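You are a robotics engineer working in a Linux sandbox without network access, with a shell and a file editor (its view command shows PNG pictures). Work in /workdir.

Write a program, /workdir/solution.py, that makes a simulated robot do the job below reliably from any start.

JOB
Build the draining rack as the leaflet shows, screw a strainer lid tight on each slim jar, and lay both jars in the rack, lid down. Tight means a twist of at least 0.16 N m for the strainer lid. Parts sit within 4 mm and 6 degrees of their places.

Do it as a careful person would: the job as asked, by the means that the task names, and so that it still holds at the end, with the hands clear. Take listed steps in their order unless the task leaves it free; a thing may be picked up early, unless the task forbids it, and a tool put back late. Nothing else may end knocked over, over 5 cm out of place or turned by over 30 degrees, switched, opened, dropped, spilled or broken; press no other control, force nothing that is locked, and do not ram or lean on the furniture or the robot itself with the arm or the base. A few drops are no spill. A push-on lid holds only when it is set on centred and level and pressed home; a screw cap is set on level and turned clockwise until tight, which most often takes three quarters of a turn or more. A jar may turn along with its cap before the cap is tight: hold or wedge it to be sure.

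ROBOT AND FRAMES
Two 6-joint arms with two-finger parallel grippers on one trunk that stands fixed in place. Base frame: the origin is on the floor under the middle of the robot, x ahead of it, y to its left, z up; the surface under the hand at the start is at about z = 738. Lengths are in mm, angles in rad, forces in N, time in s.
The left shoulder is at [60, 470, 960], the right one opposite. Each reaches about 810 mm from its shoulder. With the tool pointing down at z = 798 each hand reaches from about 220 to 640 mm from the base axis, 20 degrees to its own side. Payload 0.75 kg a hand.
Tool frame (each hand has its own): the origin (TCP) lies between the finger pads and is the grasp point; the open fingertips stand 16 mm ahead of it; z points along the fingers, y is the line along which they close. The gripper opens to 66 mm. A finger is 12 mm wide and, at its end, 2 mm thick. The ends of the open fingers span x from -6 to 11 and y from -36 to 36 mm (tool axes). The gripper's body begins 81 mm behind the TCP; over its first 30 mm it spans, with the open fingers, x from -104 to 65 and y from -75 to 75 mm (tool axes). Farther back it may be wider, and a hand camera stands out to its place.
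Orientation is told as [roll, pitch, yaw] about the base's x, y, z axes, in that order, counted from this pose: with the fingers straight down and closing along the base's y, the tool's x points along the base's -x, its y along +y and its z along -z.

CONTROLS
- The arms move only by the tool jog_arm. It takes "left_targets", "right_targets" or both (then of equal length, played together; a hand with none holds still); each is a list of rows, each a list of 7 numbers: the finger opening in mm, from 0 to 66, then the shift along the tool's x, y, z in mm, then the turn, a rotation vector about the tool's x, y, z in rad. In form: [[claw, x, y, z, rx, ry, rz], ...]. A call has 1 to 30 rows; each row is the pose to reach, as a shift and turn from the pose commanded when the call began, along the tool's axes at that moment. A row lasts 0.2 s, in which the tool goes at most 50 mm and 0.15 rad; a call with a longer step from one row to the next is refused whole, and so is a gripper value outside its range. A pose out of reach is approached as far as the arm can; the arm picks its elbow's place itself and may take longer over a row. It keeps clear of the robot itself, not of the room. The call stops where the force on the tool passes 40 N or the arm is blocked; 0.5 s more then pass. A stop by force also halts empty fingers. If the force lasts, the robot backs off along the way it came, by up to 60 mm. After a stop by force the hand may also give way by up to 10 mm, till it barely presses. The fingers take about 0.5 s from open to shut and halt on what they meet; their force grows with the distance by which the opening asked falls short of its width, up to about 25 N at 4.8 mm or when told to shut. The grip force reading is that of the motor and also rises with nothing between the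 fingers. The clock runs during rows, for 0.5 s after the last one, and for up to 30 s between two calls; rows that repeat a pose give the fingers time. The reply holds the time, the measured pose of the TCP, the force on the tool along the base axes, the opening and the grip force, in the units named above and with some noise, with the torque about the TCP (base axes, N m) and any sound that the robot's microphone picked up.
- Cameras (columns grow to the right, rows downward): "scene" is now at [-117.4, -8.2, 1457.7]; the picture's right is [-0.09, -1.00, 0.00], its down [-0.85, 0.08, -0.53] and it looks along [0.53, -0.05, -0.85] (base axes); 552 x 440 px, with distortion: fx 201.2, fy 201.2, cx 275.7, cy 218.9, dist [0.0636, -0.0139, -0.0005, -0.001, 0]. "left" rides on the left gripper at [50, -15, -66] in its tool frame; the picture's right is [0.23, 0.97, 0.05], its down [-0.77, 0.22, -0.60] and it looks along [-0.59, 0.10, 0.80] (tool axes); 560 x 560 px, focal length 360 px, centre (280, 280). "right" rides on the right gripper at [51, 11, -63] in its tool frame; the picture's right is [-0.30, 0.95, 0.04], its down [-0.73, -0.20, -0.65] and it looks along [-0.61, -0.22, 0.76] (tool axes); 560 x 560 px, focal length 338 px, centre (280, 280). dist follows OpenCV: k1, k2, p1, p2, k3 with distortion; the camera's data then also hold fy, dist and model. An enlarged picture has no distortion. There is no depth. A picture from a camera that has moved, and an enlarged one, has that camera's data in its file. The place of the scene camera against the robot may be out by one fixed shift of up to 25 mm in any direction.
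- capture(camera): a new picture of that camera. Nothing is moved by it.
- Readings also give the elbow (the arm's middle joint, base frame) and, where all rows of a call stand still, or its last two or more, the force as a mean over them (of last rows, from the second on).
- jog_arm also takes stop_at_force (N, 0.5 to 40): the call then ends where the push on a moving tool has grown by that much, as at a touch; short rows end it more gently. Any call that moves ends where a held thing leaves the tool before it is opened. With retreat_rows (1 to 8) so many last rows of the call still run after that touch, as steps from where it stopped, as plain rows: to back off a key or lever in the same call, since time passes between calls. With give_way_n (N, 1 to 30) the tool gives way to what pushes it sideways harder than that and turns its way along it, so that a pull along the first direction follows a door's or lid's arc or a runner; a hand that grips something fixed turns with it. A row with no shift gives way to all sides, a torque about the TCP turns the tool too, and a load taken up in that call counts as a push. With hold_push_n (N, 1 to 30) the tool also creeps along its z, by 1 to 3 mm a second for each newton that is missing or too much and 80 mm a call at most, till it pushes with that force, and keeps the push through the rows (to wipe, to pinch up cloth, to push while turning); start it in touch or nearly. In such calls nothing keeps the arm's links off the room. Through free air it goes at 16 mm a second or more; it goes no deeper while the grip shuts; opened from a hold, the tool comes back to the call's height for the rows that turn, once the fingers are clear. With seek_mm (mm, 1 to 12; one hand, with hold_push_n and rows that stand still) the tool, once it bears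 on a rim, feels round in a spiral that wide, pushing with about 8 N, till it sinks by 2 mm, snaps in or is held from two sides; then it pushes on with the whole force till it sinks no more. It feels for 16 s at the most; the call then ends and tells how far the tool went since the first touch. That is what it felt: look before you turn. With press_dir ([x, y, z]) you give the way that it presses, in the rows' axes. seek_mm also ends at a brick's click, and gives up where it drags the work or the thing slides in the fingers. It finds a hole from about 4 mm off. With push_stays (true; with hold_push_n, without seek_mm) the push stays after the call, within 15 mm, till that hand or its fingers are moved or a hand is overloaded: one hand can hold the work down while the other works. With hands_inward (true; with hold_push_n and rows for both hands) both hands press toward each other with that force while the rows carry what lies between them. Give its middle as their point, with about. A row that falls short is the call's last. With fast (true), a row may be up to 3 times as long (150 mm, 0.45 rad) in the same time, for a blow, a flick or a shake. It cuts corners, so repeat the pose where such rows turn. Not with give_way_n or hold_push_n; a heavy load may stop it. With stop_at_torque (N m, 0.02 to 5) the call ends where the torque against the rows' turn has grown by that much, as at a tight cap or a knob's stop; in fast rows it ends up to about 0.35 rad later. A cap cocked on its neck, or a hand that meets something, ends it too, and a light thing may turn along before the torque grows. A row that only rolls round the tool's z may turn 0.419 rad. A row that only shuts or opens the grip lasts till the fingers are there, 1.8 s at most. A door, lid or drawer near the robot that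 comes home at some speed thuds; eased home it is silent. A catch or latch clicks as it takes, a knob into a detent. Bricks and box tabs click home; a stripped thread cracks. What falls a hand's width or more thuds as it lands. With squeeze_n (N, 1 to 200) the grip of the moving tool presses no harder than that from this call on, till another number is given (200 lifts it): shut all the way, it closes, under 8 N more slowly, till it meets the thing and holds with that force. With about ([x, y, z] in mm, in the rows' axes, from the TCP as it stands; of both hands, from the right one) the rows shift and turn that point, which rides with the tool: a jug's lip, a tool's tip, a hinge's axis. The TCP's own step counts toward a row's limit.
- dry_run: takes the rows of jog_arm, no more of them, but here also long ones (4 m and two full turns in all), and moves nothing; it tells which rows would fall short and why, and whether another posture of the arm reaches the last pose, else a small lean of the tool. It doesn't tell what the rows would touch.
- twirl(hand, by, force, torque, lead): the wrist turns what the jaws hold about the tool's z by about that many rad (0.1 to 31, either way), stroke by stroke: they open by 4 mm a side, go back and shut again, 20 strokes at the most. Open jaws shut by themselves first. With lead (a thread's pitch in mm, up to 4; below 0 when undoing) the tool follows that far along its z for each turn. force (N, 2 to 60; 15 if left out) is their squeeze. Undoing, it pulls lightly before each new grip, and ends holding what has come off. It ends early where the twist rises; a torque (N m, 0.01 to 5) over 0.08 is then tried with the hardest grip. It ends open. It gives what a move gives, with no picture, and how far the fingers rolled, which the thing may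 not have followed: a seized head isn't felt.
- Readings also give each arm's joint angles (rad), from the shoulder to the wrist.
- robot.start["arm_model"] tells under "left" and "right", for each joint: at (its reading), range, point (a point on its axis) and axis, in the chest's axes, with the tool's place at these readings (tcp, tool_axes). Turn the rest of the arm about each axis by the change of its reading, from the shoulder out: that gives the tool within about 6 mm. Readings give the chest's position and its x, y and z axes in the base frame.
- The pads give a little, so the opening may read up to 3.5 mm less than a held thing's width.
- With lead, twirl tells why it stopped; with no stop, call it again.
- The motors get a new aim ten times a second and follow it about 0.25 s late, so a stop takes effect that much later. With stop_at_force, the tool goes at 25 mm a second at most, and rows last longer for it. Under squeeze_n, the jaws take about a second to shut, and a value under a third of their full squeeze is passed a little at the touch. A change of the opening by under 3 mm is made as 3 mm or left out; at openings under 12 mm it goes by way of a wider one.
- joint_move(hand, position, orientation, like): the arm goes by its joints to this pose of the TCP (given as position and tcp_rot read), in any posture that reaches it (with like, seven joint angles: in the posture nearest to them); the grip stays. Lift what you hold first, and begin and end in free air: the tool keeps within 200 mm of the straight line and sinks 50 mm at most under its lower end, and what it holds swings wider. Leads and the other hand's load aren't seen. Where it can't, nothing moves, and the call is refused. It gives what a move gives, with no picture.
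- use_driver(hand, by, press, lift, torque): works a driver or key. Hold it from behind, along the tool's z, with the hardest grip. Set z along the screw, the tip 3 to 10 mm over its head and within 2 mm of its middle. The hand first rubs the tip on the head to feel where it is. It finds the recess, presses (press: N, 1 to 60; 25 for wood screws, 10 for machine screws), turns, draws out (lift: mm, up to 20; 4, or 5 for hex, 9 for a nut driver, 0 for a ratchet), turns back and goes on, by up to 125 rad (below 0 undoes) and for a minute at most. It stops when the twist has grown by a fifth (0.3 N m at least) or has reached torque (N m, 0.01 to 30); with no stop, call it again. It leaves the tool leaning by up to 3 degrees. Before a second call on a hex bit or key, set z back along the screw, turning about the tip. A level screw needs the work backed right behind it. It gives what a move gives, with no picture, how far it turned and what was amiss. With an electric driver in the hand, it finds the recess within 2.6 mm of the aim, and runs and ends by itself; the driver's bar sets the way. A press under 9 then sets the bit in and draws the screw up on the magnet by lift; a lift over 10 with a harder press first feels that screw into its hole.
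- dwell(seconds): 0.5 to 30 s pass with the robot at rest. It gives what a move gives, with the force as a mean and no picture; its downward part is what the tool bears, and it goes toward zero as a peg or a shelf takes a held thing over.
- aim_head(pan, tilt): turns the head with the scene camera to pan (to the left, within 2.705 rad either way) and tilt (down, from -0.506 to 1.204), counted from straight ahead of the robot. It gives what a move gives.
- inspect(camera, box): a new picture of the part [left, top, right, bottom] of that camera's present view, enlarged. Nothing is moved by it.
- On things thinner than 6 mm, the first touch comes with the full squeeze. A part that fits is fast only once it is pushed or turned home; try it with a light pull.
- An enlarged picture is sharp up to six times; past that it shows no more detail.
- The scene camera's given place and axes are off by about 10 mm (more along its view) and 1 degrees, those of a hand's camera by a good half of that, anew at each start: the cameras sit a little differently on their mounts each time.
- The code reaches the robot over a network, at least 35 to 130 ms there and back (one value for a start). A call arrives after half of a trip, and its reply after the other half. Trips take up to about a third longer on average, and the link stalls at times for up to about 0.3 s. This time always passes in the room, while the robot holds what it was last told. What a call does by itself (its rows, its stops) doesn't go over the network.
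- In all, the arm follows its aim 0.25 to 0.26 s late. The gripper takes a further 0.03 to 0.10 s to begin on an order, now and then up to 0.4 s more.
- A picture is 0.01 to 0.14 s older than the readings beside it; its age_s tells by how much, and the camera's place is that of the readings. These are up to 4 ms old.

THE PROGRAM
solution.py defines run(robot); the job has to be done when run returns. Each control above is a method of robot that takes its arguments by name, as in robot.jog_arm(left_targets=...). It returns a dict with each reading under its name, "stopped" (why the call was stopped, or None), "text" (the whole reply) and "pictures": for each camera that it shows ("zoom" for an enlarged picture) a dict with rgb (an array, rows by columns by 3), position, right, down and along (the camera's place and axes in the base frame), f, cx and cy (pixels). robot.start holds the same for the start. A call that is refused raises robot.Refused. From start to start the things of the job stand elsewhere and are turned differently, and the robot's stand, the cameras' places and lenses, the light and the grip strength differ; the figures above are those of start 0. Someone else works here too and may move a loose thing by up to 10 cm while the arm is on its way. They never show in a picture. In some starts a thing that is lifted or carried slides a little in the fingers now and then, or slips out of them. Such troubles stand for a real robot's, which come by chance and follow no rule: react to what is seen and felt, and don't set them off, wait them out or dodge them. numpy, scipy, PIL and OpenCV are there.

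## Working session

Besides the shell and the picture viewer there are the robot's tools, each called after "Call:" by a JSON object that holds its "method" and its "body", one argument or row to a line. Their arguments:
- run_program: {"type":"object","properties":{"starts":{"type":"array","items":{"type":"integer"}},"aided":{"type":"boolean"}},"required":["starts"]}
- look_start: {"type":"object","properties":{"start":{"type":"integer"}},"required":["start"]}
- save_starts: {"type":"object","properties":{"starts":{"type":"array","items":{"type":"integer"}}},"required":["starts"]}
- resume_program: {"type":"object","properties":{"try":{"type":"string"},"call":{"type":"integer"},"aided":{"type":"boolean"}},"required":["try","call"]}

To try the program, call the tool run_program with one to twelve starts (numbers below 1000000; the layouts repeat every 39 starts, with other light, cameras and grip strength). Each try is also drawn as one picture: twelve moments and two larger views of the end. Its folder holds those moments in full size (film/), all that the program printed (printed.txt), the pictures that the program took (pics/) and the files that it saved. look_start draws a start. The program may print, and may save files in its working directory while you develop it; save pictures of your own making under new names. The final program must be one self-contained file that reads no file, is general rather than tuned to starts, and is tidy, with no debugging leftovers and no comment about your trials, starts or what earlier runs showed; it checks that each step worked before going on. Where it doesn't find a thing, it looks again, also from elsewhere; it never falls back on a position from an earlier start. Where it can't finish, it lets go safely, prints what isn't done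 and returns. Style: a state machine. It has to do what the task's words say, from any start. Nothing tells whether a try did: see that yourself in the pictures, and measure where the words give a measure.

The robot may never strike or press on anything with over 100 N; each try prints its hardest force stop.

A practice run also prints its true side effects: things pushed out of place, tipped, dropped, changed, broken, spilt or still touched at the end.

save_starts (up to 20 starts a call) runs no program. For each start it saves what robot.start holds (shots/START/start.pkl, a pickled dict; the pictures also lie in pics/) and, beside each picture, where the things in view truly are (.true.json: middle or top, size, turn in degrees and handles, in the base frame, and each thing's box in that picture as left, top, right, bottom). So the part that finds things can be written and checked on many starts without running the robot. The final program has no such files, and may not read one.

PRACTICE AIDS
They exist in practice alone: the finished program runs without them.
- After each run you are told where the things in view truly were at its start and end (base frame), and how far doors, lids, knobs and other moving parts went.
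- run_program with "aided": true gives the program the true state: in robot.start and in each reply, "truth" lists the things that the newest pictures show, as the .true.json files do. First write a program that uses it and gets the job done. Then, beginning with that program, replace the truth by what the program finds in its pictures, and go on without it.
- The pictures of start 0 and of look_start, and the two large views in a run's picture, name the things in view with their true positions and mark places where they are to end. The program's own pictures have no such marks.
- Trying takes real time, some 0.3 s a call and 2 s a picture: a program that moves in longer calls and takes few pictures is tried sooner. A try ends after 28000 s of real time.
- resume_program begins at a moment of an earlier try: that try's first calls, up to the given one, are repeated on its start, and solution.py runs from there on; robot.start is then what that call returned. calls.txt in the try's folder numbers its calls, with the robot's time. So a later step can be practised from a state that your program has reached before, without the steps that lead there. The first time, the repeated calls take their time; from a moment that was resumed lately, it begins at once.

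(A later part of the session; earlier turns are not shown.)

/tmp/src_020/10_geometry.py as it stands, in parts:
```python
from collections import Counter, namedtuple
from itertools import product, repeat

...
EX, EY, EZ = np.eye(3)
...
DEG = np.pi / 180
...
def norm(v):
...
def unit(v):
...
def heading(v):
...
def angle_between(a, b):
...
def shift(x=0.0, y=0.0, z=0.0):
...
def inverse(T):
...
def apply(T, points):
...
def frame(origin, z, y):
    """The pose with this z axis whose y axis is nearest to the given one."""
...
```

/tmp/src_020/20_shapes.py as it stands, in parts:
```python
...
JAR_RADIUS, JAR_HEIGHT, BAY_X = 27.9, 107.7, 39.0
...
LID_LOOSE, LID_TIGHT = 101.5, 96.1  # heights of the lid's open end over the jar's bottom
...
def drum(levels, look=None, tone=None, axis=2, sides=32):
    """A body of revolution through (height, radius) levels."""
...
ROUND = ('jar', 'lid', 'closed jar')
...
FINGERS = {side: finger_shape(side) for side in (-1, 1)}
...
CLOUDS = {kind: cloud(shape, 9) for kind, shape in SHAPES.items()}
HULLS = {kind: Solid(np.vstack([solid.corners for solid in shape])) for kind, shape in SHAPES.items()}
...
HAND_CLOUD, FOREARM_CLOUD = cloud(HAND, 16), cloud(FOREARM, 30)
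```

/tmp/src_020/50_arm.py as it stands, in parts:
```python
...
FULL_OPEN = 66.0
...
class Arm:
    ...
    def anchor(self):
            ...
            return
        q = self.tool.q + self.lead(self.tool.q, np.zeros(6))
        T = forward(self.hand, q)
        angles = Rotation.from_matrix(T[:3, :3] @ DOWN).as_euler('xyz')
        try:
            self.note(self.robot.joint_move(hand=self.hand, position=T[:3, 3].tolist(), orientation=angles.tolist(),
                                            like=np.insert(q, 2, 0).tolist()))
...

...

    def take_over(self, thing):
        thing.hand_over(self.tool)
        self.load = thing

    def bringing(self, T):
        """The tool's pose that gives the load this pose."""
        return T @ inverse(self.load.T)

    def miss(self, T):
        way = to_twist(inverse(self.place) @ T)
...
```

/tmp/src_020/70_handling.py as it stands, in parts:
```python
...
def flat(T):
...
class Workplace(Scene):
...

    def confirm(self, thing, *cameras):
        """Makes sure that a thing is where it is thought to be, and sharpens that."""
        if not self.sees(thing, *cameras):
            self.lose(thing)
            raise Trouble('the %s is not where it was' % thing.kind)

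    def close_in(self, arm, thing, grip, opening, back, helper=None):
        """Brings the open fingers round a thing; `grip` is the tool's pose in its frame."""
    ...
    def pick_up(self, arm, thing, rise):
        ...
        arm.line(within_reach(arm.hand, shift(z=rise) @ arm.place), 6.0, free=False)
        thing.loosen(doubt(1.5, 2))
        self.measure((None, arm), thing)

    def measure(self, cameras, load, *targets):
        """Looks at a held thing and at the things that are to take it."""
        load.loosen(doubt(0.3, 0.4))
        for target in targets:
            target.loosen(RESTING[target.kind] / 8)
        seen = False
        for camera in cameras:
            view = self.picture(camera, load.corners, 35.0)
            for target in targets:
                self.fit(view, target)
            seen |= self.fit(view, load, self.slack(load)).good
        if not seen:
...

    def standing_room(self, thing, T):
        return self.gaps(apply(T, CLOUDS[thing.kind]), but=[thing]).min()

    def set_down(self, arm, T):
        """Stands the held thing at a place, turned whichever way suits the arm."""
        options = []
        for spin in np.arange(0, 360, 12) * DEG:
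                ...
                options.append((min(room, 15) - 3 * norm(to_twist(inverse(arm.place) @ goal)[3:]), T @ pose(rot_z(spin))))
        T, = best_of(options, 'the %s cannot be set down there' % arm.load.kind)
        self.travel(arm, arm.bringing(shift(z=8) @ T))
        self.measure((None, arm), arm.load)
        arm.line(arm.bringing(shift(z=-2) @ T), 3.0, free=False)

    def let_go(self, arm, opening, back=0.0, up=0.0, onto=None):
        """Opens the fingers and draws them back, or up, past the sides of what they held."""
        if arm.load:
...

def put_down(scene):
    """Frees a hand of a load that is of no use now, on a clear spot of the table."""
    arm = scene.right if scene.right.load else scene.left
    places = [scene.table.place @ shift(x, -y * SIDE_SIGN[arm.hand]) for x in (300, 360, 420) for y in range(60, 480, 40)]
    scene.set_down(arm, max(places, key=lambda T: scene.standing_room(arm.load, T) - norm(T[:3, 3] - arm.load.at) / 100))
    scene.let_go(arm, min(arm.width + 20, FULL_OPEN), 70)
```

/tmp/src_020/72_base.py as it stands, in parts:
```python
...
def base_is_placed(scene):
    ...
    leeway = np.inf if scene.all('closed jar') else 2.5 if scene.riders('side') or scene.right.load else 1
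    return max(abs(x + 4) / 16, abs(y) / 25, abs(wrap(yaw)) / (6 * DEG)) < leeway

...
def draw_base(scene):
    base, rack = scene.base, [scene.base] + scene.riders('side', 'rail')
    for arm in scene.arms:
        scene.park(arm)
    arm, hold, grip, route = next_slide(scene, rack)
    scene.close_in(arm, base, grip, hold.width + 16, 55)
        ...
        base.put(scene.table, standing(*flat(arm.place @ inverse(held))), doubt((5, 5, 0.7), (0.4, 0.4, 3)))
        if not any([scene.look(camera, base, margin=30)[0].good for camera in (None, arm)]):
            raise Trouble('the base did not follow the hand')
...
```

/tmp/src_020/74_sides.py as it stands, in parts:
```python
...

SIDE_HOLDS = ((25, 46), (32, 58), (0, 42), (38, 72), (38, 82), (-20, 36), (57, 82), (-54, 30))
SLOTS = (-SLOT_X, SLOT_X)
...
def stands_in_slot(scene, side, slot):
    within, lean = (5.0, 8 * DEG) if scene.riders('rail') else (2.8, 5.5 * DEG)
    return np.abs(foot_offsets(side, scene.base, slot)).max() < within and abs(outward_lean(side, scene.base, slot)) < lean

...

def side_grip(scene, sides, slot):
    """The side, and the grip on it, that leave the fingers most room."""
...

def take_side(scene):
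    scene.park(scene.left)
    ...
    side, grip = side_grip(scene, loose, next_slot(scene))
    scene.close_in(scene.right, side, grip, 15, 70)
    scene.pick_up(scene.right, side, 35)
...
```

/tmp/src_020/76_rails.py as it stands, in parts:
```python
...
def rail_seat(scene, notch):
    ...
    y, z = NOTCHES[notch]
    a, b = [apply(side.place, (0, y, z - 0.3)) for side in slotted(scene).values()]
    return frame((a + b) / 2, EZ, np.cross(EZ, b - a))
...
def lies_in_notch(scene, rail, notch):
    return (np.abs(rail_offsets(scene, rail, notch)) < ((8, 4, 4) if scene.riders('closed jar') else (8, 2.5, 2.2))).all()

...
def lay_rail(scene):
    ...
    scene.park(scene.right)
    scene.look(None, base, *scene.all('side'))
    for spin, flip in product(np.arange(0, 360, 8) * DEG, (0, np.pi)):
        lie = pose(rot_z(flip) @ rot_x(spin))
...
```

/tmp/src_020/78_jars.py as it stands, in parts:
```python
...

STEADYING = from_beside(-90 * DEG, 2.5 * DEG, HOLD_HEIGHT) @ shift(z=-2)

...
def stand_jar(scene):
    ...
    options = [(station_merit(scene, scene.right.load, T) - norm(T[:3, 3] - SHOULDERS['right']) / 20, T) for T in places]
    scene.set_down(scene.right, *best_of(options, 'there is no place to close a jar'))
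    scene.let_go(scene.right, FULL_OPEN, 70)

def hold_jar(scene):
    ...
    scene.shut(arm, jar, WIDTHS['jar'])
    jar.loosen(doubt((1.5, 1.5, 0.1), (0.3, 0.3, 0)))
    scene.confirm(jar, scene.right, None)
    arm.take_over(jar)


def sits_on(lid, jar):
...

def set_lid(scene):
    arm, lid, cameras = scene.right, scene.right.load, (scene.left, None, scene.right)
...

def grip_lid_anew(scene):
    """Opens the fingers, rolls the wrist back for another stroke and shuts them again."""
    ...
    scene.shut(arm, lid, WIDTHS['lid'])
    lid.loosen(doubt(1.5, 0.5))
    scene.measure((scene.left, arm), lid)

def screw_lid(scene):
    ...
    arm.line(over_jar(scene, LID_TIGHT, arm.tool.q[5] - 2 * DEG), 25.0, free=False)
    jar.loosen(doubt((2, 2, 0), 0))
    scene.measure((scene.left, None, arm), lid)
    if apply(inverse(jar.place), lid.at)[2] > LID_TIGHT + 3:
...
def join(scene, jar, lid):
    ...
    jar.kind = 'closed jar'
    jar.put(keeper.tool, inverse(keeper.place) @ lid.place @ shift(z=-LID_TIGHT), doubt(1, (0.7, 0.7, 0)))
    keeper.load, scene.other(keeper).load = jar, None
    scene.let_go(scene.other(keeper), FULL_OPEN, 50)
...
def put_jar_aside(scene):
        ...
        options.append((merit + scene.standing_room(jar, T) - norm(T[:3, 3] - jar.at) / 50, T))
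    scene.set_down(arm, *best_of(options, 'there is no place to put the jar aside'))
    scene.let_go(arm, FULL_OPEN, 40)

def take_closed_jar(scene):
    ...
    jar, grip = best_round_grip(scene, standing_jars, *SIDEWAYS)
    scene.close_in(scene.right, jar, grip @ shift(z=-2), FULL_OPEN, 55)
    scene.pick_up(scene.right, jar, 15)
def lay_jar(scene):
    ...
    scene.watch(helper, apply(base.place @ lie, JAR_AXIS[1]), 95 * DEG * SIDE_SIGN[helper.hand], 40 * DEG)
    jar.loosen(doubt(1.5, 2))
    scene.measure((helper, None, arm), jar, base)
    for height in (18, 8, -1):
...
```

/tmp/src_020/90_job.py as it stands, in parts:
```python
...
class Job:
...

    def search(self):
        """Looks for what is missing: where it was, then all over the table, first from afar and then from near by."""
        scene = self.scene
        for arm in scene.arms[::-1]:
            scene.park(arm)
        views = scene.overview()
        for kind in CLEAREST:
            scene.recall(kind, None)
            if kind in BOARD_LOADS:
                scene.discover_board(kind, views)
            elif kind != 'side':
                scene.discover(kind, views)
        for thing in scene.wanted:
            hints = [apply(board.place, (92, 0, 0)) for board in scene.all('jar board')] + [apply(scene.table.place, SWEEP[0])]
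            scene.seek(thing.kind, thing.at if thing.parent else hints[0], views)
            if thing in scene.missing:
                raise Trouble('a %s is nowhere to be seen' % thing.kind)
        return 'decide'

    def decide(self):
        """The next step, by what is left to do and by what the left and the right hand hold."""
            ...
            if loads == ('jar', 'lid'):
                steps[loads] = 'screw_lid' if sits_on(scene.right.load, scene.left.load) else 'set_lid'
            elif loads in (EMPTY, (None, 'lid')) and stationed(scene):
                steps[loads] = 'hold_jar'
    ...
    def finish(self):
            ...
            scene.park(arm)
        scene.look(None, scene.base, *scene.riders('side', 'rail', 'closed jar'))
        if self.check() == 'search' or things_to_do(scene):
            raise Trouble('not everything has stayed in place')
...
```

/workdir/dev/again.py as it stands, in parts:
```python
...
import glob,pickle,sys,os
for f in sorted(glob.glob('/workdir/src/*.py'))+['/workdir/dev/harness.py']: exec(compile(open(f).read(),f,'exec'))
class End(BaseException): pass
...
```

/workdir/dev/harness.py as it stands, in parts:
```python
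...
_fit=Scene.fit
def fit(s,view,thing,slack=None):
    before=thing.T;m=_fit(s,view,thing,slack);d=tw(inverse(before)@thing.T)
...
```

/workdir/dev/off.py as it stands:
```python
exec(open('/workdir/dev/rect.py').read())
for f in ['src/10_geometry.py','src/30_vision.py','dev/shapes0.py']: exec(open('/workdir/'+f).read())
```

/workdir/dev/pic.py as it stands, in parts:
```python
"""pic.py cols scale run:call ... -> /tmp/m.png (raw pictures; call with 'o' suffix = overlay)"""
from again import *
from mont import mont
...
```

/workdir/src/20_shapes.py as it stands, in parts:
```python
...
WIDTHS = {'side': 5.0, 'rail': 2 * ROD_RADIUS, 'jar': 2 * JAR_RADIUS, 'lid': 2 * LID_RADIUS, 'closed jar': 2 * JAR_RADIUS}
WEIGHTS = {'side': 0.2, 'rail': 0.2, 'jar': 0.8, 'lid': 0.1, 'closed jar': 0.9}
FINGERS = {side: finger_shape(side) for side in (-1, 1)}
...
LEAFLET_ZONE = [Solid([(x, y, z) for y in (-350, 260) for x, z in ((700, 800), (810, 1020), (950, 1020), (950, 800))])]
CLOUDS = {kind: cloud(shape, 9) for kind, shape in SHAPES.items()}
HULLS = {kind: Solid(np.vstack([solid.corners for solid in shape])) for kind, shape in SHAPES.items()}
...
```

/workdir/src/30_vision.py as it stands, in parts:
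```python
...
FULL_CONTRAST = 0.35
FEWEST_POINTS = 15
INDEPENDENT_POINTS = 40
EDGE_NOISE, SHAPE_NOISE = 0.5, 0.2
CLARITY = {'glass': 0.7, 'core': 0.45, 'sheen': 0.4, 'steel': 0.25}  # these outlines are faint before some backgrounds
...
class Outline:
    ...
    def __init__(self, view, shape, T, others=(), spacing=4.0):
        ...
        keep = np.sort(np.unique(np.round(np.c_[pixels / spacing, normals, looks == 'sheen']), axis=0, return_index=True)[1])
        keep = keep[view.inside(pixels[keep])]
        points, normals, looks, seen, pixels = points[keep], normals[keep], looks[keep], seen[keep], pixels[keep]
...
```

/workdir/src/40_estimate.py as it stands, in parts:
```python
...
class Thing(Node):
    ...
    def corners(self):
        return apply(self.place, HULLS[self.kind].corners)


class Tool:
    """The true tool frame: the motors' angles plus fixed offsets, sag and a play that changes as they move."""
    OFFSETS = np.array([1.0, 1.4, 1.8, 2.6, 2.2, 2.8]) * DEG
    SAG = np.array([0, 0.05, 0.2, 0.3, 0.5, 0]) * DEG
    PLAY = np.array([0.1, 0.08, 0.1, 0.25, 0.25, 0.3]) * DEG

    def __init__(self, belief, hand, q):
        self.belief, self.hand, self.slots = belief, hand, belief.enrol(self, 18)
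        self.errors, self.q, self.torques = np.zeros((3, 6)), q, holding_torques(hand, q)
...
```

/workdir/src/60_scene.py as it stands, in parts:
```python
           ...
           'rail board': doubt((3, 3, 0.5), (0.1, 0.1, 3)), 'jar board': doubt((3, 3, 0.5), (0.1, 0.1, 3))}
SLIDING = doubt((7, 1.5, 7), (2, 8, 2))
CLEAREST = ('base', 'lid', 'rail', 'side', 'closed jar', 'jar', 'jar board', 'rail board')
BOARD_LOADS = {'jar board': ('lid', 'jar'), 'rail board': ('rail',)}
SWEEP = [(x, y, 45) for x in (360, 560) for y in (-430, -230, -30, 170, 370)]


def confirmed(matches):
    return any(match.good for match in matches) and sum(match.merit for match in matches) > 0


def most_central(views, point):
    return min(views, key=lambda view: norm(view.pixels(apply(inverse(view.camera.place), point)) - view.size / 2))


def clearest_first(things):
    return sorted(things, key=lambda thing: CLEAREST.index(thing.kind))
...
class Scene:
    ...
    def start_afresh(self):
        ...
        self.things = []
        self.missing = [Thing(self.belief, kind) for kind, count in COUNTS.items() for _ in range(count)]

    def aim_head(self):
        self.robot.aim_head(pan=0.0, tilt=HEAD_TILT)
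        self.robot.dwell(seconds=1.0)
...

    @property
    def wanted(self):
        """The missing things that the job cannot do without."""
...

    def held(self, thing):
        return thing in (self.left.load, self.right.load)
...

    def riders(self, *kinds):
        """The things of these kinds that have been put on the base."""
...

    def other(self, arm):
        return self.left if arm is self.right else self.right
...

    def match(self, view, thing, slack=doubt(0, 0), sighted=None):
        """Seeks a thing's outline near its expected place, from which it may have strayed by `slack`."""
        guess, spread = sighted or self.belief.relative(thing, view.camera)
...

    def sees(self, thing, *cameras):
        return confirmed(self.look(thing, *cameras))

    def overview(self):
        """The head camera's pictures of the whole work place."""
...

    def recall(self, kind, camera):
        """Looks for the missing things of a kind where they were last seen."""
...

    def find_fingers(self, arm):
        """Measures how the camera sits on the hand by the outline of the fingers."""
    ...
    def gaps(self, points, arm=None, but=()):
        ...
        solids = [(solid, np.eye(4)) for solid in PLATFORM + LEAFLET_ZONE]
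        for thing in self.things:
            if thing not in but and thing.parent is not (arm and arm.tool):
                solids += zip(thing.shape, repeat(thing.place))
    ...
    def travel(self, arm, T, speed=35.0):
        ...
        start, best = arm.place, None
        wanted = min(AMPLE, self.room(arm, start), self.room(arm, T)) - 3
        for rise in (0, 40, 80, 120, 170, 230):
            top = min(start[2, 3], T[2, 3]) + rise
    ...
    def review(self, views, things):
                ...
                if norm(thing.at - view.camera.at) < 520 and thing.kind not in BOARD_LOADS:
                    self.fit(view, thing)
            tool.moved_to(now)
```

```bash
cd /workdir && cat > /tmp/e.py <<'EOF'
from sub import sub, between
f='src/60_scene.py'
between(f,"def confirmed","def most_central",'''def confirmed(matches):
    return any(match.good for match in matches) and sum(match.merit for match in matches) > 0


def refuted(matches):
    return any(match.refuted for match in matches) and not confirmed(matches)


''')
sub(f,"SLIDING = doubt((7, 1.5, 7), (2, 8, 2))","SLIDING = doubt((7, 0.6, 7), (2, 8, 2))\nSTRAY_MERIT = 0.17")
sub(f,"""for _ in range(count)]

    def aim_head""","""for _ in range(count)]
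        self.base, = [thing for thing in self.missing if thing.kind == 'base']

    def aim_head""")
between(f,"    @property\n    def base(self):","    def held","")
between(f,"    def riders(self","    def other(self",'''    def rides(self, thing):
        """Whether a thing has been put on the base."""
        over = (np.abs(apply(inverse(self.base.place), thing.at)[:2]) < (105, 80)).all()
        return over and thing is not self.base and not self.held(thing)

    def riders(self, *kinds):
        return [thing for thing in self.all(*kinds) if self.rides(thing)]

    def covered(self, thing):
        """Whether a part of the rack is held in its place, and largely hidden, by those laid on it."""
        return self.rides(thing) and bool(self.riders(COVERS.get(thing.kind)))

    def slack(self, thing):
        """How far a thing may have slid in the fingers or been nudged where it lies."""
        if self.held(thing):
            return thing.about_parent(SLIDING)
        if self.rides(thing):
            return thing.freedoms @ doubt(4, 3)
        return thing.freedoms @ doubt((5, 5, 0.5), (0.2, 4 if thing.kind in ('side', 'rail') else 0.2, 6))

''')
sub(f,"BOARD_LOADS = {","COVERS = {'side': 'rail', 'rail': 'closed jar'}\nBOARD_LOADS = {")
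sub(f,'''    def match(self, view, thing, slack=doubt(0, 0), sighted=None):
        """Seeks a thing's outline near its expected place, from which it may have strayed by `slack`."""''','''    def match(self, view, thing, slack=doubt(0, 0), sighted=None):
        """Seeks a thing's outline near its expected place, or where it was sighted."""''')
between(f,"    def sees(self","    def overview","")
between(f,"    def recall(self","    def find_fingers",'''    def recall(self, kind, *cameras):
        """Looks for the missing things of a kind where they were last seen."""
        for thing in [thing for thing in self.missing if thing.kind == kind and thing.parent]:
            if confirmed(self.look(thing, *cameras)):
                self.regain(thing)

    def seek(self, kind, hint, views):
        """Goes over the table with the hands' cameras, from a hinted place on; tells whether all of a kind are found."""
        places = [hint, hint] + sorted(apply(self.table.place, SWEEP), key=lambda place: norm(place - hint))
        for place, stands in zip(places, cycle(SEEKING_STANDS)):
            arm, place = self.left if place[1] > 0 else self.right, np.r_[place[:2], self.table.at[2] + 45]
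            self.park(self.other(arm))
            close = self.go_round(arm, place, stands, 310.0 if arm.load else 235.0)
            self.recall(kind, arm, None)
            self.discover(kind, close + [most_central(views, place)], place)
            if not any(thing.kind == kind for thing in self.missing):
                return True
        return False

    def take_stock(self, views):
        """Looks whether the things still lie where they were; one that does not is missing from now on."""
        for thing in clearest_first(self.things):
            if self.held(thing) or self.covered(thing) or thing.kind in BOARD_LOADS:
                continue
            match = self.match(most_central(views, thing.at), thing, RESTING[thing.kind] / 3)
            if not (match.good or match.hidden) and refuted(self.look(thing, None)):
                self.lose(thing)

''')
sub(f,"SWEEP = [","SEEKING_STANDS = (((-1, 60), (0.7, 55), (-0.2, 62)), ((1.1, 64), (-0.6, 50), (0.3, 72)))\nSWEEP = [")
sub(f,"""        for thing in self.things:
            if thing not in but and""","""        solids += [(HAZE, shift(*thing.at[:2], self.table.at[2])) for thing in self.wanted if thing.parent]
        for thing in self.things:
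            if thing not in but and""")
sub(f,"""        wanted = min(AMPLE, self.room(arm, start), self.room(arm, T)) - 3
""","""        if self.room(arm, T) < -3:
            raise Trouble('something is in the way of the %s hand' % arm.hand)
        wanted = min(AMPLE, self.room(arm, start), self.room(arm, T)) - 3
""")
sub(f,"self.fit(view, thing)\n            tool","self.fit_in_turn(thing, [view])\n            tool")
sub('src/10_geometry.py',"import product, repeat","import cycle, product, repeat")
sub('src/20_shapes.py',"CLOUDS = {kind","HAZE = drum([(0, 120), (120, 120)], sides=12)  # round the last place of a thing that has gone missing\nCLOUDS = {kind")
sub('src/20_shapes.py',"WEIGHTS = {","SPINES = {'side': EY + EZ, 'rail': EX, 'jar': EZ, 'lid': EZ, 'closed jar': EZ}  # the axes that a grip centres\nWEIGHTS = {")
f='src/40_estimate.py'
sub(f,"""        return apply(self.place, HULLS[self.kind].corners)
""",'''        return apply(self.place, HULLS[self.kind].corners)

    @property
    def freedoms(self):
        """Strikes out of a twist the turn about the thing's own axis of symmetry."""
        return np.diag([1, 1, 1, self.kind != 'rail', 1, self.kind not in ROUND])

    def about_parent(self, deviations):
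        """Deviations along and about the parent's axes, in the thing's own frame."""
        return self.freedoms @ adjoint(inverse(self.T)) @ deviations
''')
f='src/50_arm.py'
between(f,"    def take_over(self","    def bringing",'''    def take_over(self, thing):
        """The thing rides with the tool from now on; the fingers have pushed it into their middle."""
        thing.hand_over(self.tool)
        thing.loosen(thing.about_parent(doubt((0.7, 2, 0.7), 0.5)))
        pinched, closing = inverse(thing.T)[:3, 3] * SPINES[thing.kind], thing.T[1, :3]
        thing.pin(shift(y=-apply(thing.T, pinched)[1]) @ thing.T, np.r_[closing, np.cross(pinched, closing)][None] / 0.4)
        self.load = thing

''')
sub(f,'''        q = self.tool.q
        rest =''','''        q = self.tool.q
        beyond = np.maximum(JOINT_LOW - [q, *path], [q, *path] - JOINT_HIGH).max(axis=1)
        if beyond.max() > max(beyond[0], 0) + 0.15 or np.abs(np.diff([q, *path], axis=0)).max() > 1:
            raise Trouble('the %s arm cannot bend that way' % self.hand)
        rest =''')
EOF
./py /tmp/e.py; cat > /tmp/t.py <<'EOF'
from again import *
import itertools
# pinch offsets in run 020
for s in (0,1,3,5,8,9,10,11):
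    run='020_start%d'%s;out=[]
    for f in sorted(glob.glob(f'/workdir/runs/{run}/job*.pkl'),key=lambda f:int(f.split('job')[-1][:-4])):
        u=_U(open(f,'rb'));u.robot=None;job,state=u.load()
        if state in('slot_side','lay_rail','stand_jar','take_lid','set_lid','lay_jar','decide'):
          for arm in job.scene.arms:
            t=arm.load
            if t:
                p=inverse(t.T)[:3,3]*SPINES[t.kind];ax={'side':0,'rail':0}.get(t.kind,2)
                out.append('%s%s %.1f/%.1f'%(arm.hand[0],t.kind[0].upper(),apply(t.T,p)[1],(np.arccos(abs(t.T[1,0])) if t.kind=='side' else np.arcsin(t.T[1,ax]))/DEG))
    print(s,*[k for k,_ in itertools.groupby(out)][:22])
EOF
sed -i 's/^from again import \*/from again import *\nfrom again import _U/' /tmp/t.py; ./py /tmp/t.py
```

```text
0 rS 0.5/0.4 rS -0.5/0.4 lR 0.0/0.0 lR 0.0/-0.2 lR 0.1/-0.3 rJ -0.2/-0.0 lJ 0.2/0.1 rL -0.1/-0.6 lJ 0.2/0.0 rL -0.1/0.1 rC -0.0/-0.0 rJ -0.4/-0.6 lJ -0.1/0.0 rL -0.2/-0.2 lJ 0.4/0.0 rL 0.1/0.2 lC 0.1/-0.1 rC -0.0/-0.3
1 rS 0.1/0.8 rS -0.1/0.6 lR 0.2/0.0 lR 0.1/-0.1 lR 0.1/-0.2 rJ -0.1/-0.0 lJ -0.8/-0.0 rL -0.3/-0.9 lJ -0.5/-0.1 rL -0.2/-0.4 rC -0.3/-1.0 rJ -0.2/-0.6 lJ 0.1/-0.7 rL -0.3/-0.1 lJ -0.7/-0.9 rL -0.0/0.7 lC -0.1/-1.3 rC -0.2/-0.3 rC -0.4/-0.4 rC 0.0/-0.1
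3 rS -0.4/0.8 rS -0.5/0.4 lR -0.0/-0.0 lR -0.1/0.0 rJ 0.1/-0.2 lJ -0.7/-0.1 rL -0.1/-1.0 lJ -0.3/-0.1 rL 0.0/-0.4 rC -0.0/-0.5 rJ -0.9/0.2 lJ -0.3/0.3 rL -0.2/-0.9 rL 0.6/4.3 lJ -5.5/-0.2 rL 0.5/4.3 rL -0.1/0.2 rL -0.0/0.5 rL -0.0/0.4 rL 0.0/-0.1
5 rS -0.1/0.3 rS -0.3/0.3 lR -0.1/-0.0 lR 0.0/0.0 lR 0.1/0.0 rJ -0.5/-0.3 lJ 0.0/-0.1 rL -0.3/-0.6 lJ 0.1/-0.0 rL 0.1/0.7 rC 0.2/0.4 rJ -0.0/-0.3 rJ 0.0/0.0 lJ -0.7/-0.1 rL -0.2/-0.4 lJ -0.2/-0.1 rL -0.1/-0.1 lC 0.4/-0.5 lC 0.1/-0.0 lC -0.8/1.9 lC -1.0/2.2 lC -0.7/1.5
8 rS -0.1/0.3 rS -0.6/0.3 lR 0.2/-0.1 lR 0.1/-0.1 lR 0.1/0.1 rJ -0.2/-0.2 lJ -0.5/-0.8 rL 0.1/0.7 lJ -0.0/-0.7 rL 0.1/0.7 rC -0.0/0.6 rJ -0.6/-0.3 rJ 5.1/3.5 lJ -0.5/-0.1 rL -0.4/-1.1 lJ 0.3/0.0 rL -0.1/0.1 lC 0.0/-0.2 rC -0.2/0.7 rC -0.2/-0.2
9 rS -0.1/0.3 rS 0.3/0.3 lR 0.2/0.1 lR 0.0/-0.1 lR 0.1/-0.0 rJ -1.8/-0.3 lJ -2.8/-0.1 rL -0.1/-0.0 lJ -1.8/-0.1 rL 0.0/0.2 rC -0.2/0.1 rJ -1.4/-1.3 lJ -2.3/0.2 rL -0.3/-0.4 lJ -2.8/0.1 rL -0.3/-0.4 lC -0.2/0.7 rC 0.1/1.5 lR 0.1/0.2
10 rS -0.4/0.6 rS -0.4/0.1 lR 0.0/-0.2 lR 0.0/-0.1 lR 0.0/-0.3 rJ -0.3/0.1 lJ -0.3/0.3 rL -0.2/-0.4 lJ -0.4/0.2 rL -0.1/-0.0 rC -0.2/0.2 rJ -0.1/-0.4 rJ -0.1/-0.1 lJ -1.2/0.0 rL -0.4/-0.7 lJ -0.6/0.0 rL -0.2/-0.7 lC -0.2/0.1 rC -0.1/-0.3
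11 rS -0.2/0.3 rS -0.7/0.3 lR -0.1/-0.2 lR 0.0/-0.1 lR -0.1/-0.1 rJ 0.5/-0.1 lJ -1.5/0.1 rL -0.4/-0.9 lJ -1.2/0.0 rL -0.2/-0.6 rC -0.2/-0.8 rJ 0.1/-0.1 lJ -1.0/-0.0 rL -0.1/0.5 lJ -0.3/-0.1 rL -0.2/0.0 lC 0.3/0.0 rC -0.3/-0.1
```

```bash
cd /workdir && cat > /tmp/e.py <<'EOF'
from sub import sub, between
sub('src/60_scene.py',"doubt((7, 0.6, 7), (2, 8, 2))","doubt((7, 0.6, 7), (1.5, 8, 1.5))")
f='src/70_handling.py'
between(f,"    def confirm(self","    def close_in",'''    def confirm(self, thing, *cameras):
        """Makes sure that a thing is where it is thought to be, and sharpens that."""
        if refuted(self.look(thing, *cameras)):
            self.lose(thing)
            raise Trouble('the %s is not where it was' % thing.kind)

''')
sub(f,"thing.loosen(doubt(1.5, 2))\n        self.measure","thing.loosen(thing.about_parent(SLIDING / 4))\n        self.measure")
between(f,"    def measure(self","    def standing_room",'''    def measure(self, cameras, load, *targets):
        """Looks at the thing in hand and at the things that are to take it."""
        views = [self.picture(camera, load.corners, 35.0) for camera in cameras]
        for target in targets:
            target.loosen(RESTING[target.kind] / 8)
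            self.fit_in_turn(target, views)
        load.loosen(self.slack(load) / 18)
        if all(refuted(self.fit(load, views, size * self.slack(load))) for size in (1, 2)):
            raise Trouble('the %s is not where the hand should have it' % load.kind)

''')
sub(f,'''        arm.line(arm.bringing(shift(z=-2) @ T), 3.0, free=False)
''','''        arm.line(arm.bringing(shift(z=-2) @ T), 3.0, free=False)
        self.let_go(arm, min(arm.width + 20, FULL_OPEN), back)
        thing.pin(standing(*flat(thing.T), apply(inverse(self.table.place), T[:3, 3])[2]), np.diag([0, 0, 2, 300, 300, 0]))
''')
sub(f,'''    def set_down(self, arm, T):
        """Stands the held thing at a place, turned whichever way suits the arm."""
        options = []''','''    def set_down(self, arm, T, back):
        """Stands the held thing at a place, turned whichever way suits the arm, and lets go of it."""
        thing, options = arm.load, []''')
sub(f,"set down there' % arm.load.kind)","set down there' % thing.kind)")
sub(f,"self.measure((None, arm), arm.load)","self.measure((None, arm), thing)")
between(f,"def put_down",None,'''def put_down(scene):
    """Frees a hand of a load that is of no use now, on a clear spot of the table."""
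    arm = scene.right if scene.right.load else scene.left
    if not scene.other(arm).load:
        scene.park(scene.other(arm))
    z = -HULLS[arm.load.kind].corners[:, 2].min()
    places = [scene.table.place @ shift(x, -y * SIDE_SIGN[arm.hand], z) for x in (300, 360, 420) for y in range(180, 480, 40)]
    scene.set_down(arm, max(places, key=lambda T: scene.standing_room(arm.load, T) - norm(T[:3, 3] - arm.load.at) / 100), 70)


''')
f='src/50_arm.py'
sub(f,"doubt((0.7, 2, 0.7), 0.5)","doubt((0.7, 2, 0.7), (1.5, 0.3, 1.5))")
f='src/72_base.py'
sub(f,"abs(x + 4) / 16","abs(x + 6) / 14")
sub(f,"if not any([scene.look(camera, base, margin=30)[0].good for camera in (None, arm)]):","if not confirmed(scene.look(base, None, arm)):")
sub(f,"""    for arm in scene.arms:
        scene.park(arm)
    arm, hold""","""    for part in rack[1:]:
        part.hand_over(base)
    for arm in scene.arms:
        scene.park(arm)
    arm, hold""")
EOF
./py /tmp/e.py; cat > /tmp/t.py <<'EOF'
from again import *
from again import _U
for s in range(12):
    run='020_start%d'%s
    for f in sorted(glob.glob(f'/workdir/runs/{run}/job*.pkl'),key=lambda f:int(f.split('job')[-1][:-4])):
        u=_U(open(f,'rb'));u.robot=None;job,state=u.load();sc=job.scene
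        if len(sc.all('side'))==2:
            a,b=sc.all('side');T=inverse(a.place)@b.place;B=sc.all('jar board')
            print(s,f.split('job')[-1],a.at,'rel',T[:3,3],round(heading(T[:3,0])/DEG),'lean',[round(np.arcsin(x.place[2,0])/DEG,1).item() for x in(a,b)],[apply(inverse(B[0].place),x.at)[:2] for x in (a,b)] if B else '');break
EOF
./py /tmp/t.py; ./lg.sh 020_start4 167 200 .
```

```text
0 50.pkl [ 544.27 -404.09  742.22] rel [-34.5  -13.2   -3.46] 0 lean [-1.3, -0.7] [array([ 84.65, -12.63]), array([119.09,   0.94])]
1 50.pkl [ 478.46 -480.69  749.69] rel [43.92 -2.   -4.96] 0 lean [-0.8, -0.2] [array([118.57,  -0.09]), array([74.7 ,  1.47])]
2 50.pkl [ 515.64 -408.36  738.91] rel [-46.64   6.61  -0.21] -179 lean [0.2, 0.5] [array([99.37,  5.19]), array([52.31,  7.3 ])]
3 50.pkl [ 505.91 -442.01  749.94] rel [ 48.1  -22.46  -3.39] 6 lean [0.3, 1.3] [array([100.72,  -0.45]), array([54.17, 25.1 ])]
4 50.pkl [ 489.48 -395.57  757.28] rel [ 18.01 -16.52   0.09] 1 lean [0.6, -0.0] [array([101.09,  -8.43]), array([83.07,  8.07])]
5 50.pkl [ 570.58 -416.37  748.77] rel [29.28 -3.83 -0.93] 5 lean [-1.0, 0.1] [array([115.99,  -0.58]), array([86.7 ,  3.02])]
6 56.pkl [ 604.33 -367.18  749.63] rel [28.1   8.59  0.55] -9 lean [-0.1, -0.3] [array([96.42, 13.75]), array([70.21,  0.46])]
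7 50.pkl [ 555.42 -432.01  745.17] rel [43.47 -2.23 -5.5 ] 0 lean [-0.7, -0.5] [array([116.64,  -0.39]), array([73.22,  1.58])]
8 50.pkl [ 573.   -419.99  741.9 ] rel [32.43 -7.16  0.31] 4 lean [-0.9, -0.2] [array([117.09,  -0.16]), array([84.58,  6.64])]
9 50.pkl [ 503.91 -403.33  747.59] rel [23.99 22.98 -4.66] 10 lean [-0.3, 0.3] [array([99.95, 19.27]), array([72.55,  0.46])]
10 50.pkl [ 530.14 -377.83  750.18] rel [61.33 60.07  1.32] 89 lean [0.3, -0.5] [array([103.23, -22.71]), array([ 43.67, -84.52])]
11 50.pkl [ 603.9  -324.44  752.02] rel [33.41 -2.4   1.91] 2 lean [-0.8, 0.8] [array([116.3 ,   0.49]), array([82.83,  2.29])]
[167] match scene base n=256 q=0.82 s=0.6 [-0.36 0.15 -0.06 -0. -0.01 -0.02]
[167] match scene lid n=0 q=0.00 s=0.0 [0. 0. 0. 0. 0. 0.]
[167] match scene lid n=0 q=0.00 s=0.0 [0. 0. 0. 0. 0. 0.]
[167] match scene rail n=150 q=0.76 s=0.1 [ 0.05 -0.01 -0.04 0. -0.03 -0.11]
[167] match scene rail n=146 q=0.77 s=0.2 [ 0.06 -0.01 -0. 0. -0.07 -0.1 ]
[167] match scene rail n=160 q=0.77 s=0.3 [ 0.09 -0.06 0.11 0. 0.08 -0.18]
[167] match scene side n=4 q=0.00 s=0.0 [0. 0. 0. 0. 0. 0.]
[167] match scene side n=0 q=0.00 s=0.0 [0. 0. 0. 0. 0. 0.]
[167] match scene jar n=27 q=0.86 s=0.5 [ 0. -0.27 0.2 0.03 -0.01 0. ]
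[167] match scene jar n=13 q=0.00 s=0.0 [0. 0. 0. 0. 0. 0.]
[167] STATE take_side
[169] match scene side n=57 q=0.89 s=2.5 [ 0.04 -0.83 0.69 0.09 -0.3 -1.33]
[170] match right side n=266 q=0.68 s=2.3 [ 0.67 3.63 0.29 0.42 0.12 -0. ]
[170] match right side n=323 q=0.68 s=0.8 [ 0.68 2.83 1.92 -0.33 0.22 0. ]
[172] match scene side n=54 q=0.91 s=0.8 [ 0.06 0.05 0. 0.07 -0.04 -0.05]
[173] match right side n=261 q=0.59 s=0.7 [-0.1 0.5 -0. 0.06 0.03 0.03]
[173] match right side n=264 q=0.64 s=0.7 [-0.1 0.14 2.26 -0.37 0.17 -0.04]
[175] match scene side n=19 q=0.78 s=0.8 [ 0.04 -0.02 -0.01 -0.01 -0.06 -0. ]
[176] match right side n=134 q=0.49 s=2.3 [ 0.03 -0.78 -1.49 -0.07 -0.05 -0.31]
[176] match right side n=136 q=0.48 s=2.0 [ 0.04 -6.69 -3.95 0.96 -0.9 -0.34]
[182] carried side [503, -384, 809] -> [504, -384, 845] 83.0 0
[182] carried side [485, -400, 809] -> [480, -436, 769] -97.0 109
[182] match scene side n=111 q=0.86 s=1.2 [-1.62 -0.35 1.17 -0.25 0.18 0.24]
[183] match right side n=169 q=0.64 s=0.8 [ 0.22 -0.16 0.94 -0.17 0.03 0.09]
[183] match right side n=189 q=0.67 s=0.6 [ 0.04 -4.86 -2.97 -1.86 -0.31 0.2 ]
[183] STATE slot_side
[187] match left base n=413 q=0.70 s=2.4 [ 1.92 -3.39 -1.97 -0.38 -0.27 0.23]
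[187] match left side n=186 q=0.91 s=1.8 [-1.58 -0.36 -0.05 -0.47 -0. 0.57]
[188] carried side [504, -384, 845] -> [293, -143, 844] 90.0 7
[188] match scene base n=297 q=0.80 s=0.6 [-0.09 0.07 -0. 0.01 -0. -0.1 ]
[188] match scene side n=77 q=0.86 s=4.1 [ 2.07 -0.58 1.56 0.17 -0.68 -0.18]
[189] match right base n=176 q=0.64 s=0.8 [ 0.21 -0.32 0.18 0.01 -0.08 -0.18]
[189] match right side n=210 q=0.67 s=1.2 [ 0.14 -0.19 -0.09 -0.08 0.09 0.11]
[189] match right side n=238 q=0.69 s=1.3 [-0. -4.83 -7.47 -1.38 -0.97 0.65]
[191] match left base n=399 q=0.73 s=0.3 [ 0.03 -0.04 0.02 -0.01 -0.01 0.07]
[191] match left side n=183 q=0.90 s=1.4 [-0.23 -0.23 -0.51 -0.2 -0.31 0.03]
[192] carried side [293, -143, 844] -> [295, -143, 832] 90.0 7
[192] match scene base n=203 q=0.80 s=1.2 [-0.06 0.08 -0. 0.01 -0. -0.1 ]
[192] match scene side n=79 q=0.84 s=1.1 [-0.01 -0.05 0.06 0.11 0.13 -0.05]
[193] match right base n=168 q=0.50 s=0.4 [-0.05 -0.14 0.04 -0. -0.01 -0.06]
[193] match right side n=211 q=0.64 s=1.3 [ 0.21 -0.11 -0.04 -0.05 0.03 0.1 ]
[193] match right side n=239 q=0.73 s=1.3 [ 0.14 -5.08 -7.1 -1.56 -1.18 0.31]
[193] FOOT_OFFSETS [-0.09 -7.59 17.24 0.59 -6.63 32.85] lean -0.8
[195] match left base n=295 q=0.80 s=1.0 [ 0.26 0.06 0.02 0. -0.01 0.08]
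[195] match left side n=129 q=0.91 s=0.9 [-0.54 0.05 -0.31 -0.04 0.07 0.23]
[196] carried side [295, -143, 832] -> [295, -143, 819] 90.0 7
[196] match scene base n=180 q=0.87 s=1.3 [-0.14 0.09 -0.02 0. -0. -0.02]
[196] match scene side n=42 q=0.80 s=1.6 [ 0.28 -0.07 0.12 0.06 -0.02 -0.32]
[197] match right base n=146 q=0.85 s=0.9 [-0.21 -0.27 -0.02 0.01 0. -0.13]
[197] match right side n=163 q=0.57 s=0.9 [ 0.14 -0.01 -0.04 -0.05 -0.03 0.13]
[197] match right side n=205 q=0.69 s=1.4 [ 0.01 -5.3 -7.16 -1.74 -1.24 0.44]
[197] FOOT_OFFSETS [ 0.2 -8.38 3.94 0.71 -7.37 19.93] lean -0.8
[199] match left base n=281 q=0.79 s=0.9 [ 0.25 -0.07 0.04 -0.01 -0. 0.01]
[199] match left side n=121 q=0.93 s=0.6 [-0.19 0.17 -0.04 -0.05 0.04 0.2 ]
[200] carried side [295, -143, 819] -> [288, -142, 818] 89.0 7
[200] match scene base n=165 q=0.91 s=1.4 [-0.17 0.11 -0.02 0. -0. 0. ]
[200] match scene side n=38 q=0.83 s=2.2 [ 0.32 -0.02 0.27 0.18 0.09 -0.3 ]
```

```bash
cd /workdir && ./py dev/pic.py 3 0.85 020_start4:170o 176o 183o 197o 175o 195o
```

```text
(no output)
```

View /tmp/m.png

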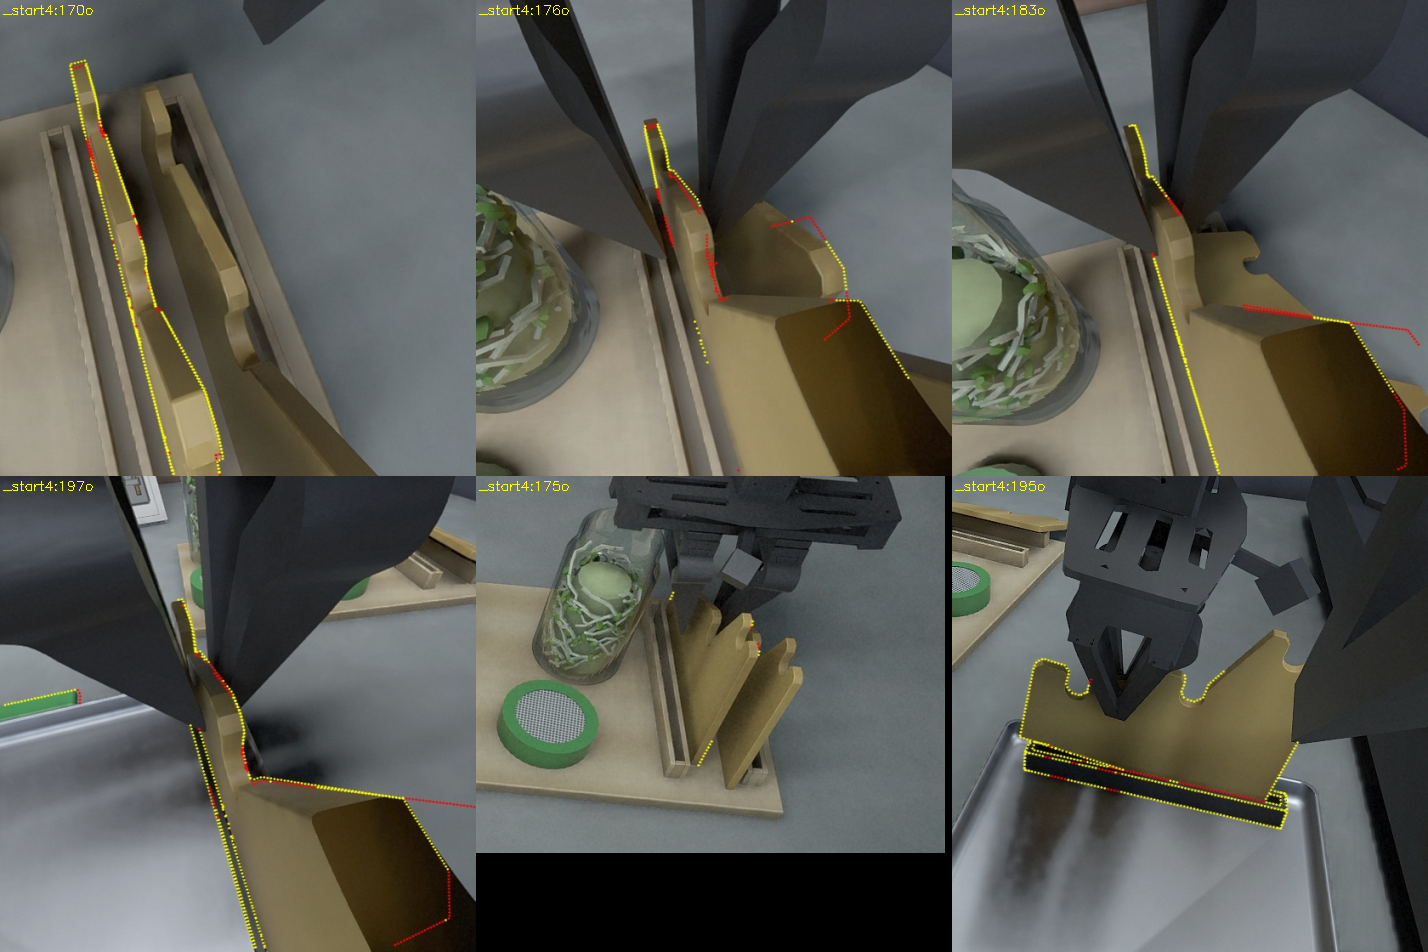

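```bash
cd /workdir && cat > /tmp/e.py <<'EOF'
from sub import sub, between
f='src/30_vision.py'
sub(f,"keep = keep[view.inside(pixels[keep])]","keep = keep[view.inside(pixels[keep]) & (seen[keep, 2] > NEAREST)]")
sub(f,"FEWEST_POINTS = 15\n","FEWEST_POINTS = 15\nNEAREST = 35.0\n")
f='src/74_sides.py'
between(f,"SIDE_HOLDS =","SLOTS =","SIDE_TOPS = ((25, 80), (32, 95), (0, 67), (38, 102), (-20, 57), (57, 102), (-54, 50))  # points of the top edge, best first\nSIDE_OPENING = 13.0\n")
sub(f,"""    within, lean = (5.0, 8 * DEG) if scene.riders('rail') else (2.8, 5.5 * DEG)
""","""    within, lean = (10.0, 12 * DEG) if scene.covered(side) else (2.8, 5.5 * DEG)
""")
between(f,"def side_grip","def take_side",'''def finger_room(T, opening, points):
    return min(solid.gaps(T @ shift(y=s * opening / 2), points).min() for s in (-1, 1) for solid in FINGERS[s])


def side_grip(scene, sides, slot):
    """The side and the grip on it; the grip is the shallower the nearer the other side stands."""
    arm, options = scene.right, []
    for (rank, (y, z)), depth, lean, roll in product(enumerate(SIDE_TOPS), (32, 24, 17, 12), (0, -0.2, 0.2, -0.45, 0.45), (0, np.pi)):
        grip = from_above((0, y, z - depth), roll, lean, 16)
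        if z - depth < 28 or HULLS['side'].gaps(inverse(grip), HAND_CLOUD).min() < 8:
            continue
        for side in sides:
            if min(arm.room(T @ grip @ shift(z=-70)) for T in (side.place, scene.base.place @ side_pose(slot))) > 0.07:
                other, = set(scene.all('side')) - {side}
                room = min(scene.room(arm, side.place @ grip, SIDE_OPENING, [side]), 7,
                           finger_room(inverse(other.place) @ side.place @ grip, SIDE_OPENING, CLOUDS['side']))
                options.append((room + depth / 8 - 0.3 * rank - 0.1 * roll - 3 * abs(lean), side, grip))
    return best_of(options, 'the hand does not get at a side')


''')
sub(f,"side, grip, 15, 70)","side, grip, SIDE_OPENING, 70)")
f='src/76_rails.py'
sub(f,"((8, 4, 4) if scene.riders('closed jar') else (8, 2.5, 2.2))","(12 if scene.covered(rail) else (8, 2.5, 2.2))")
sub(f,"for side in slotted(scene).values()]","for side in sorted(scene.all('side'), key=lambda side: side.at[1])]")
sub(f,"    scene.look(None, base, *scene.all('side'))\n","")
f='src/78_jars.py'
sub(f,"STEADYING = from_beside(-90 * DEG, 2.5 * DEG, HOLD_HEIGHT) @ shift(z=-2)","SHALLOW = shift(z=-7)  # keeps the fingertips off the rails' rings when the jar is laid down\nSTEADYING = from_beside(-90 * DEG, 2.5 * DEG, HOLD_HEIGHT) @ SHALLOW")
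sub(f,"grip @ shift(z=-2), FULL_OPEN, 55)","grip @ SHALLOW, FULL_OPEN, 55)")
sub(f,"""*best_of(options, 'there is no place to close a jar'))
    scene.let_go(scene.right, FULL_OPEN, 70)""","""*best_of(options, 'there is no place to close a jar'), 70)""")
sub(f,"""*best_of(options, 'there is no place to put the jar aside'))
    scene.let_go(arm, FULL_OPEN, 40)""","""*best_of(options, 'there is no place to put the jar aside'), 40)""")
sub(f,"""    jar.loosen(doubt((1.5, 1.5, 0.1), (0.3, 0.3, 0)))
    scene.confirm(jar, scene.right, None)
    arm.take_over(jar)
""","""    arm.take_over(jar)
    scene.measure((scene.right, None), jar)
""")
between(f,"def set_lid","def grip_lid_anew",'''def lid_is_askew(scene):
    """Whether the lid has tipped so far in the fingers that the wrist could not turn it on the jar."""
    return angle_between(scene.right.load.T[:3, 2], -EZ) > 5.5 * DEG


def set_lid(scene):
    """Lowers the lid gently onto the neck; if it lands on the rim, the next try is toward its raised side."""
    arm, lid, jar, cameras = scene.right, scene.right.load, scene.left.load, (scene.left, None, scene.right)
    scene.travel(arm, over_jar(scene, JAR_HEIGHT + 20, -STROKE))
    scene.measure(cameras, lid)
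    aside = np.zeros(2)
    for _ in range(5):
        if lid_is_askew(scene):
            return
        for _ in range(2):
            arm.reach(over_jar(scene, JAR_HEIGHT + 5, -STROKE, aside), 4.0, 0.7, 2)
            scene.measure(cameras, lid)
        for push in (0, 2):
            arm.line(over_jar(scene, LID_LOOSE - 0.5, -STROKE, aside), 2.0, free=False, push=-push * EZ)
            scene.measure(cameras, lid)
            lean = (inverse(jar.place) @ lid.place)[:2, 2]
            if sits_on(lid, jar):
                return
            if norm(lean) > 3 * DEG:
                break
        aside = aside / 2 - 1.6 * unit(lean)
        arm.line(within_reach(arm.hand, shift(z=14) @ arm.place), 4.0, free=False)
    raise Trouble('the lid does not go onto the neck')


''')
between(f,"    jar.put(keeper.tool","    keeper.load,",'''    if keeper is scene.right:
        jar.put(keeper.tool, lid.T @ shift(z=-LID_TIGHT), doubt(1, (0.7, 0.7, 0)))
''')
sub(f,"    jar.loosen(doubt((2, 2, 0), 0))\n","    jar.loosen(jar.about_parent(SLIDING / 5))\n")
sub(f,"    jar.loosen(doubt(1.5, 2))\n","    jar.loosen(jar.about_parent(SLIDING / 4))\n")
sub(f,"    lid.loosen(doubt(1.5, 0.5))\n","    lid.loosen(lid.about_parent(SLIDING / 5))\n")
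f='src/90_job.py'
between(f,"    def search(self):","    def decide",'''    def search(self):
        """Looks for what is missing: first from afar, then from near by, where it should be and all over the table."""
        scene = self.scene
        for arm in scene.arms[::-1]:
            scene.park(arm)
        views = scene.overview()
        for kind in CLEAREST:
            scene.recall(kind, None)
        for kind in BOARD_LOADS:
            scene.discover_board(kind, views)
        for thing in scene.wanted:
            hints = [apply(board.place, (92, 0, 0)) for board in scene.all('jar board')] + [apply(scene.table.place, SWEEP[0])]
            if thing in scene.missing and not scene.seek(thing.kind, thing.at if thing.parent else hints[0], views):
                print('A %s is nowhere to be seen.' % thing.kind)
                return 'give_up'
        return 'decide'

''')
sub(f,"""                steps[loads] = 'screw_lid' if sits_on(scene.right.load, scene.left.load) else 'set_lid'
""","""                on = sits_on(scene.right.load, scene.left.load)
                steps[loads] = 'screw_lid' if on else 'put_down' if lid_is_askew(scene) else 'set_lid'
""")
sub(f,"        scene.look(None, scene.base, *scene.riders('side', 'rail', 'closed jar'))\n","        for thing in [scene.base] + scene.all('closed jar'):\n            scene.look(thing, None)\n")
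f='dev/harness.py'
between(f,"def fit(s,view",None,'''def fit(s,thing,views,slack):
    before=thing.T;m=_fit(s,thing,views,slack);d=tw(inverse(before)@thing.T)
    if norm(d[:3])>4 or norm(d[3:])>4: log('SLID' if s.held(thing) else 'SHIFTED',thing.kind,d.round(1))
    if not confirmed(m) or any(x.refuted for x in m): log('REFUTED' if refuted(m) else 'UNSURE',thing.kind,[(x.view.arm.hand[0] if x.view.arm else 's',len(x.outline),round(float(x.quality),2)) for x in m])
    return m
Scene.fit=fit
''')
EOF
./py /tmp/e.py; cat > /tmp/t.py <<'EOF'
from again import *
from again import _U
import time
for s in range(12):
    run='020_start%d'%s
    for f in sorted(glob.glob(f'/workdir/runs/{run}/job*.pkl'),key=lambda f:int(f.split('job')[-1][:-4])):
        u=_U(open(f,'rb'));u.robot=None;job,state=u.load();sc=job.scene
        if not sc.all('base'): continue
        sc.base=sc.all('base')[0]
        if len(sc.all('side'))==2 and base_is_placed(sc):
            t=time.time();side,grip=side_grip(sc,sc.all('side'),-90);o,=set(sc.all('side'))-{side}
            print(s,apply(grip,(3,0,16)),grip[:3,2],grip[:3,0],'room',round(sc.room(sc.right,side.place@grip,13,[side]),1),round(finger_room(inverse(o.place)@side.place@grip,13,CLOUDS['side']),1),round(time.time()-t,1));break
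EOF
./py /tmp/t.py
```

```text
0 [ 0. 32. 63.] [ 0.  0. -1.] [-0.  1.  0.] room 7.5 10.3 1.3
1 [ 0. 25. 48.] [ 0.  0. -1.] [-0.  1.  0.] room 7.1 8.7 1.6
2 [ 0. 25. 48.] [ 0.  0. -1.] [-0.  1.  0.] room 21.7 37.7 1.2
3 [ 0. 25. 48.] [ 0.  0. -1.] [-0.  1.  0.] room 9.8 10.6 1.0
4 [ 0. 57. 70.] [ 0.   -0.43 -0.9 ] [-0.    0.9  -0.43] room 7.2 7.6 2.2
5 [ 0.  0. 43.] [-0.    0.2  -0.98] [-0.    0.98  0.2 ] room 6.2 10.1 1.3
6 [ 0. 25. 48.] [ 0.  0. -1.] [-0.  1.  0.] room 11.4 13.2 1.1
7 [ 0. 25. 48.] [ 0.  0. -1.] [-0.  1.  0.] room 7.6 9.2 1.2
8 [ 0.  0. 35.] [-0.    0.2  -0.98] [-0.    0.98  0.2 ] room 7.5 10.9 1.0
9 [ 0. 25. 48.] [ 0.  0. -1.] [-0.  1.  0.] room 13.1 17.1 2.3
10 [ 0. 32. 63.] [ 0.  0. -1.] [-0.  1.  0.] room 8.9 9.0 1.9
11 [ 0.  0. 43.] [ 0.  0. -1.] [-0.  1.  0.] room 7.4 11.3 0.8
```

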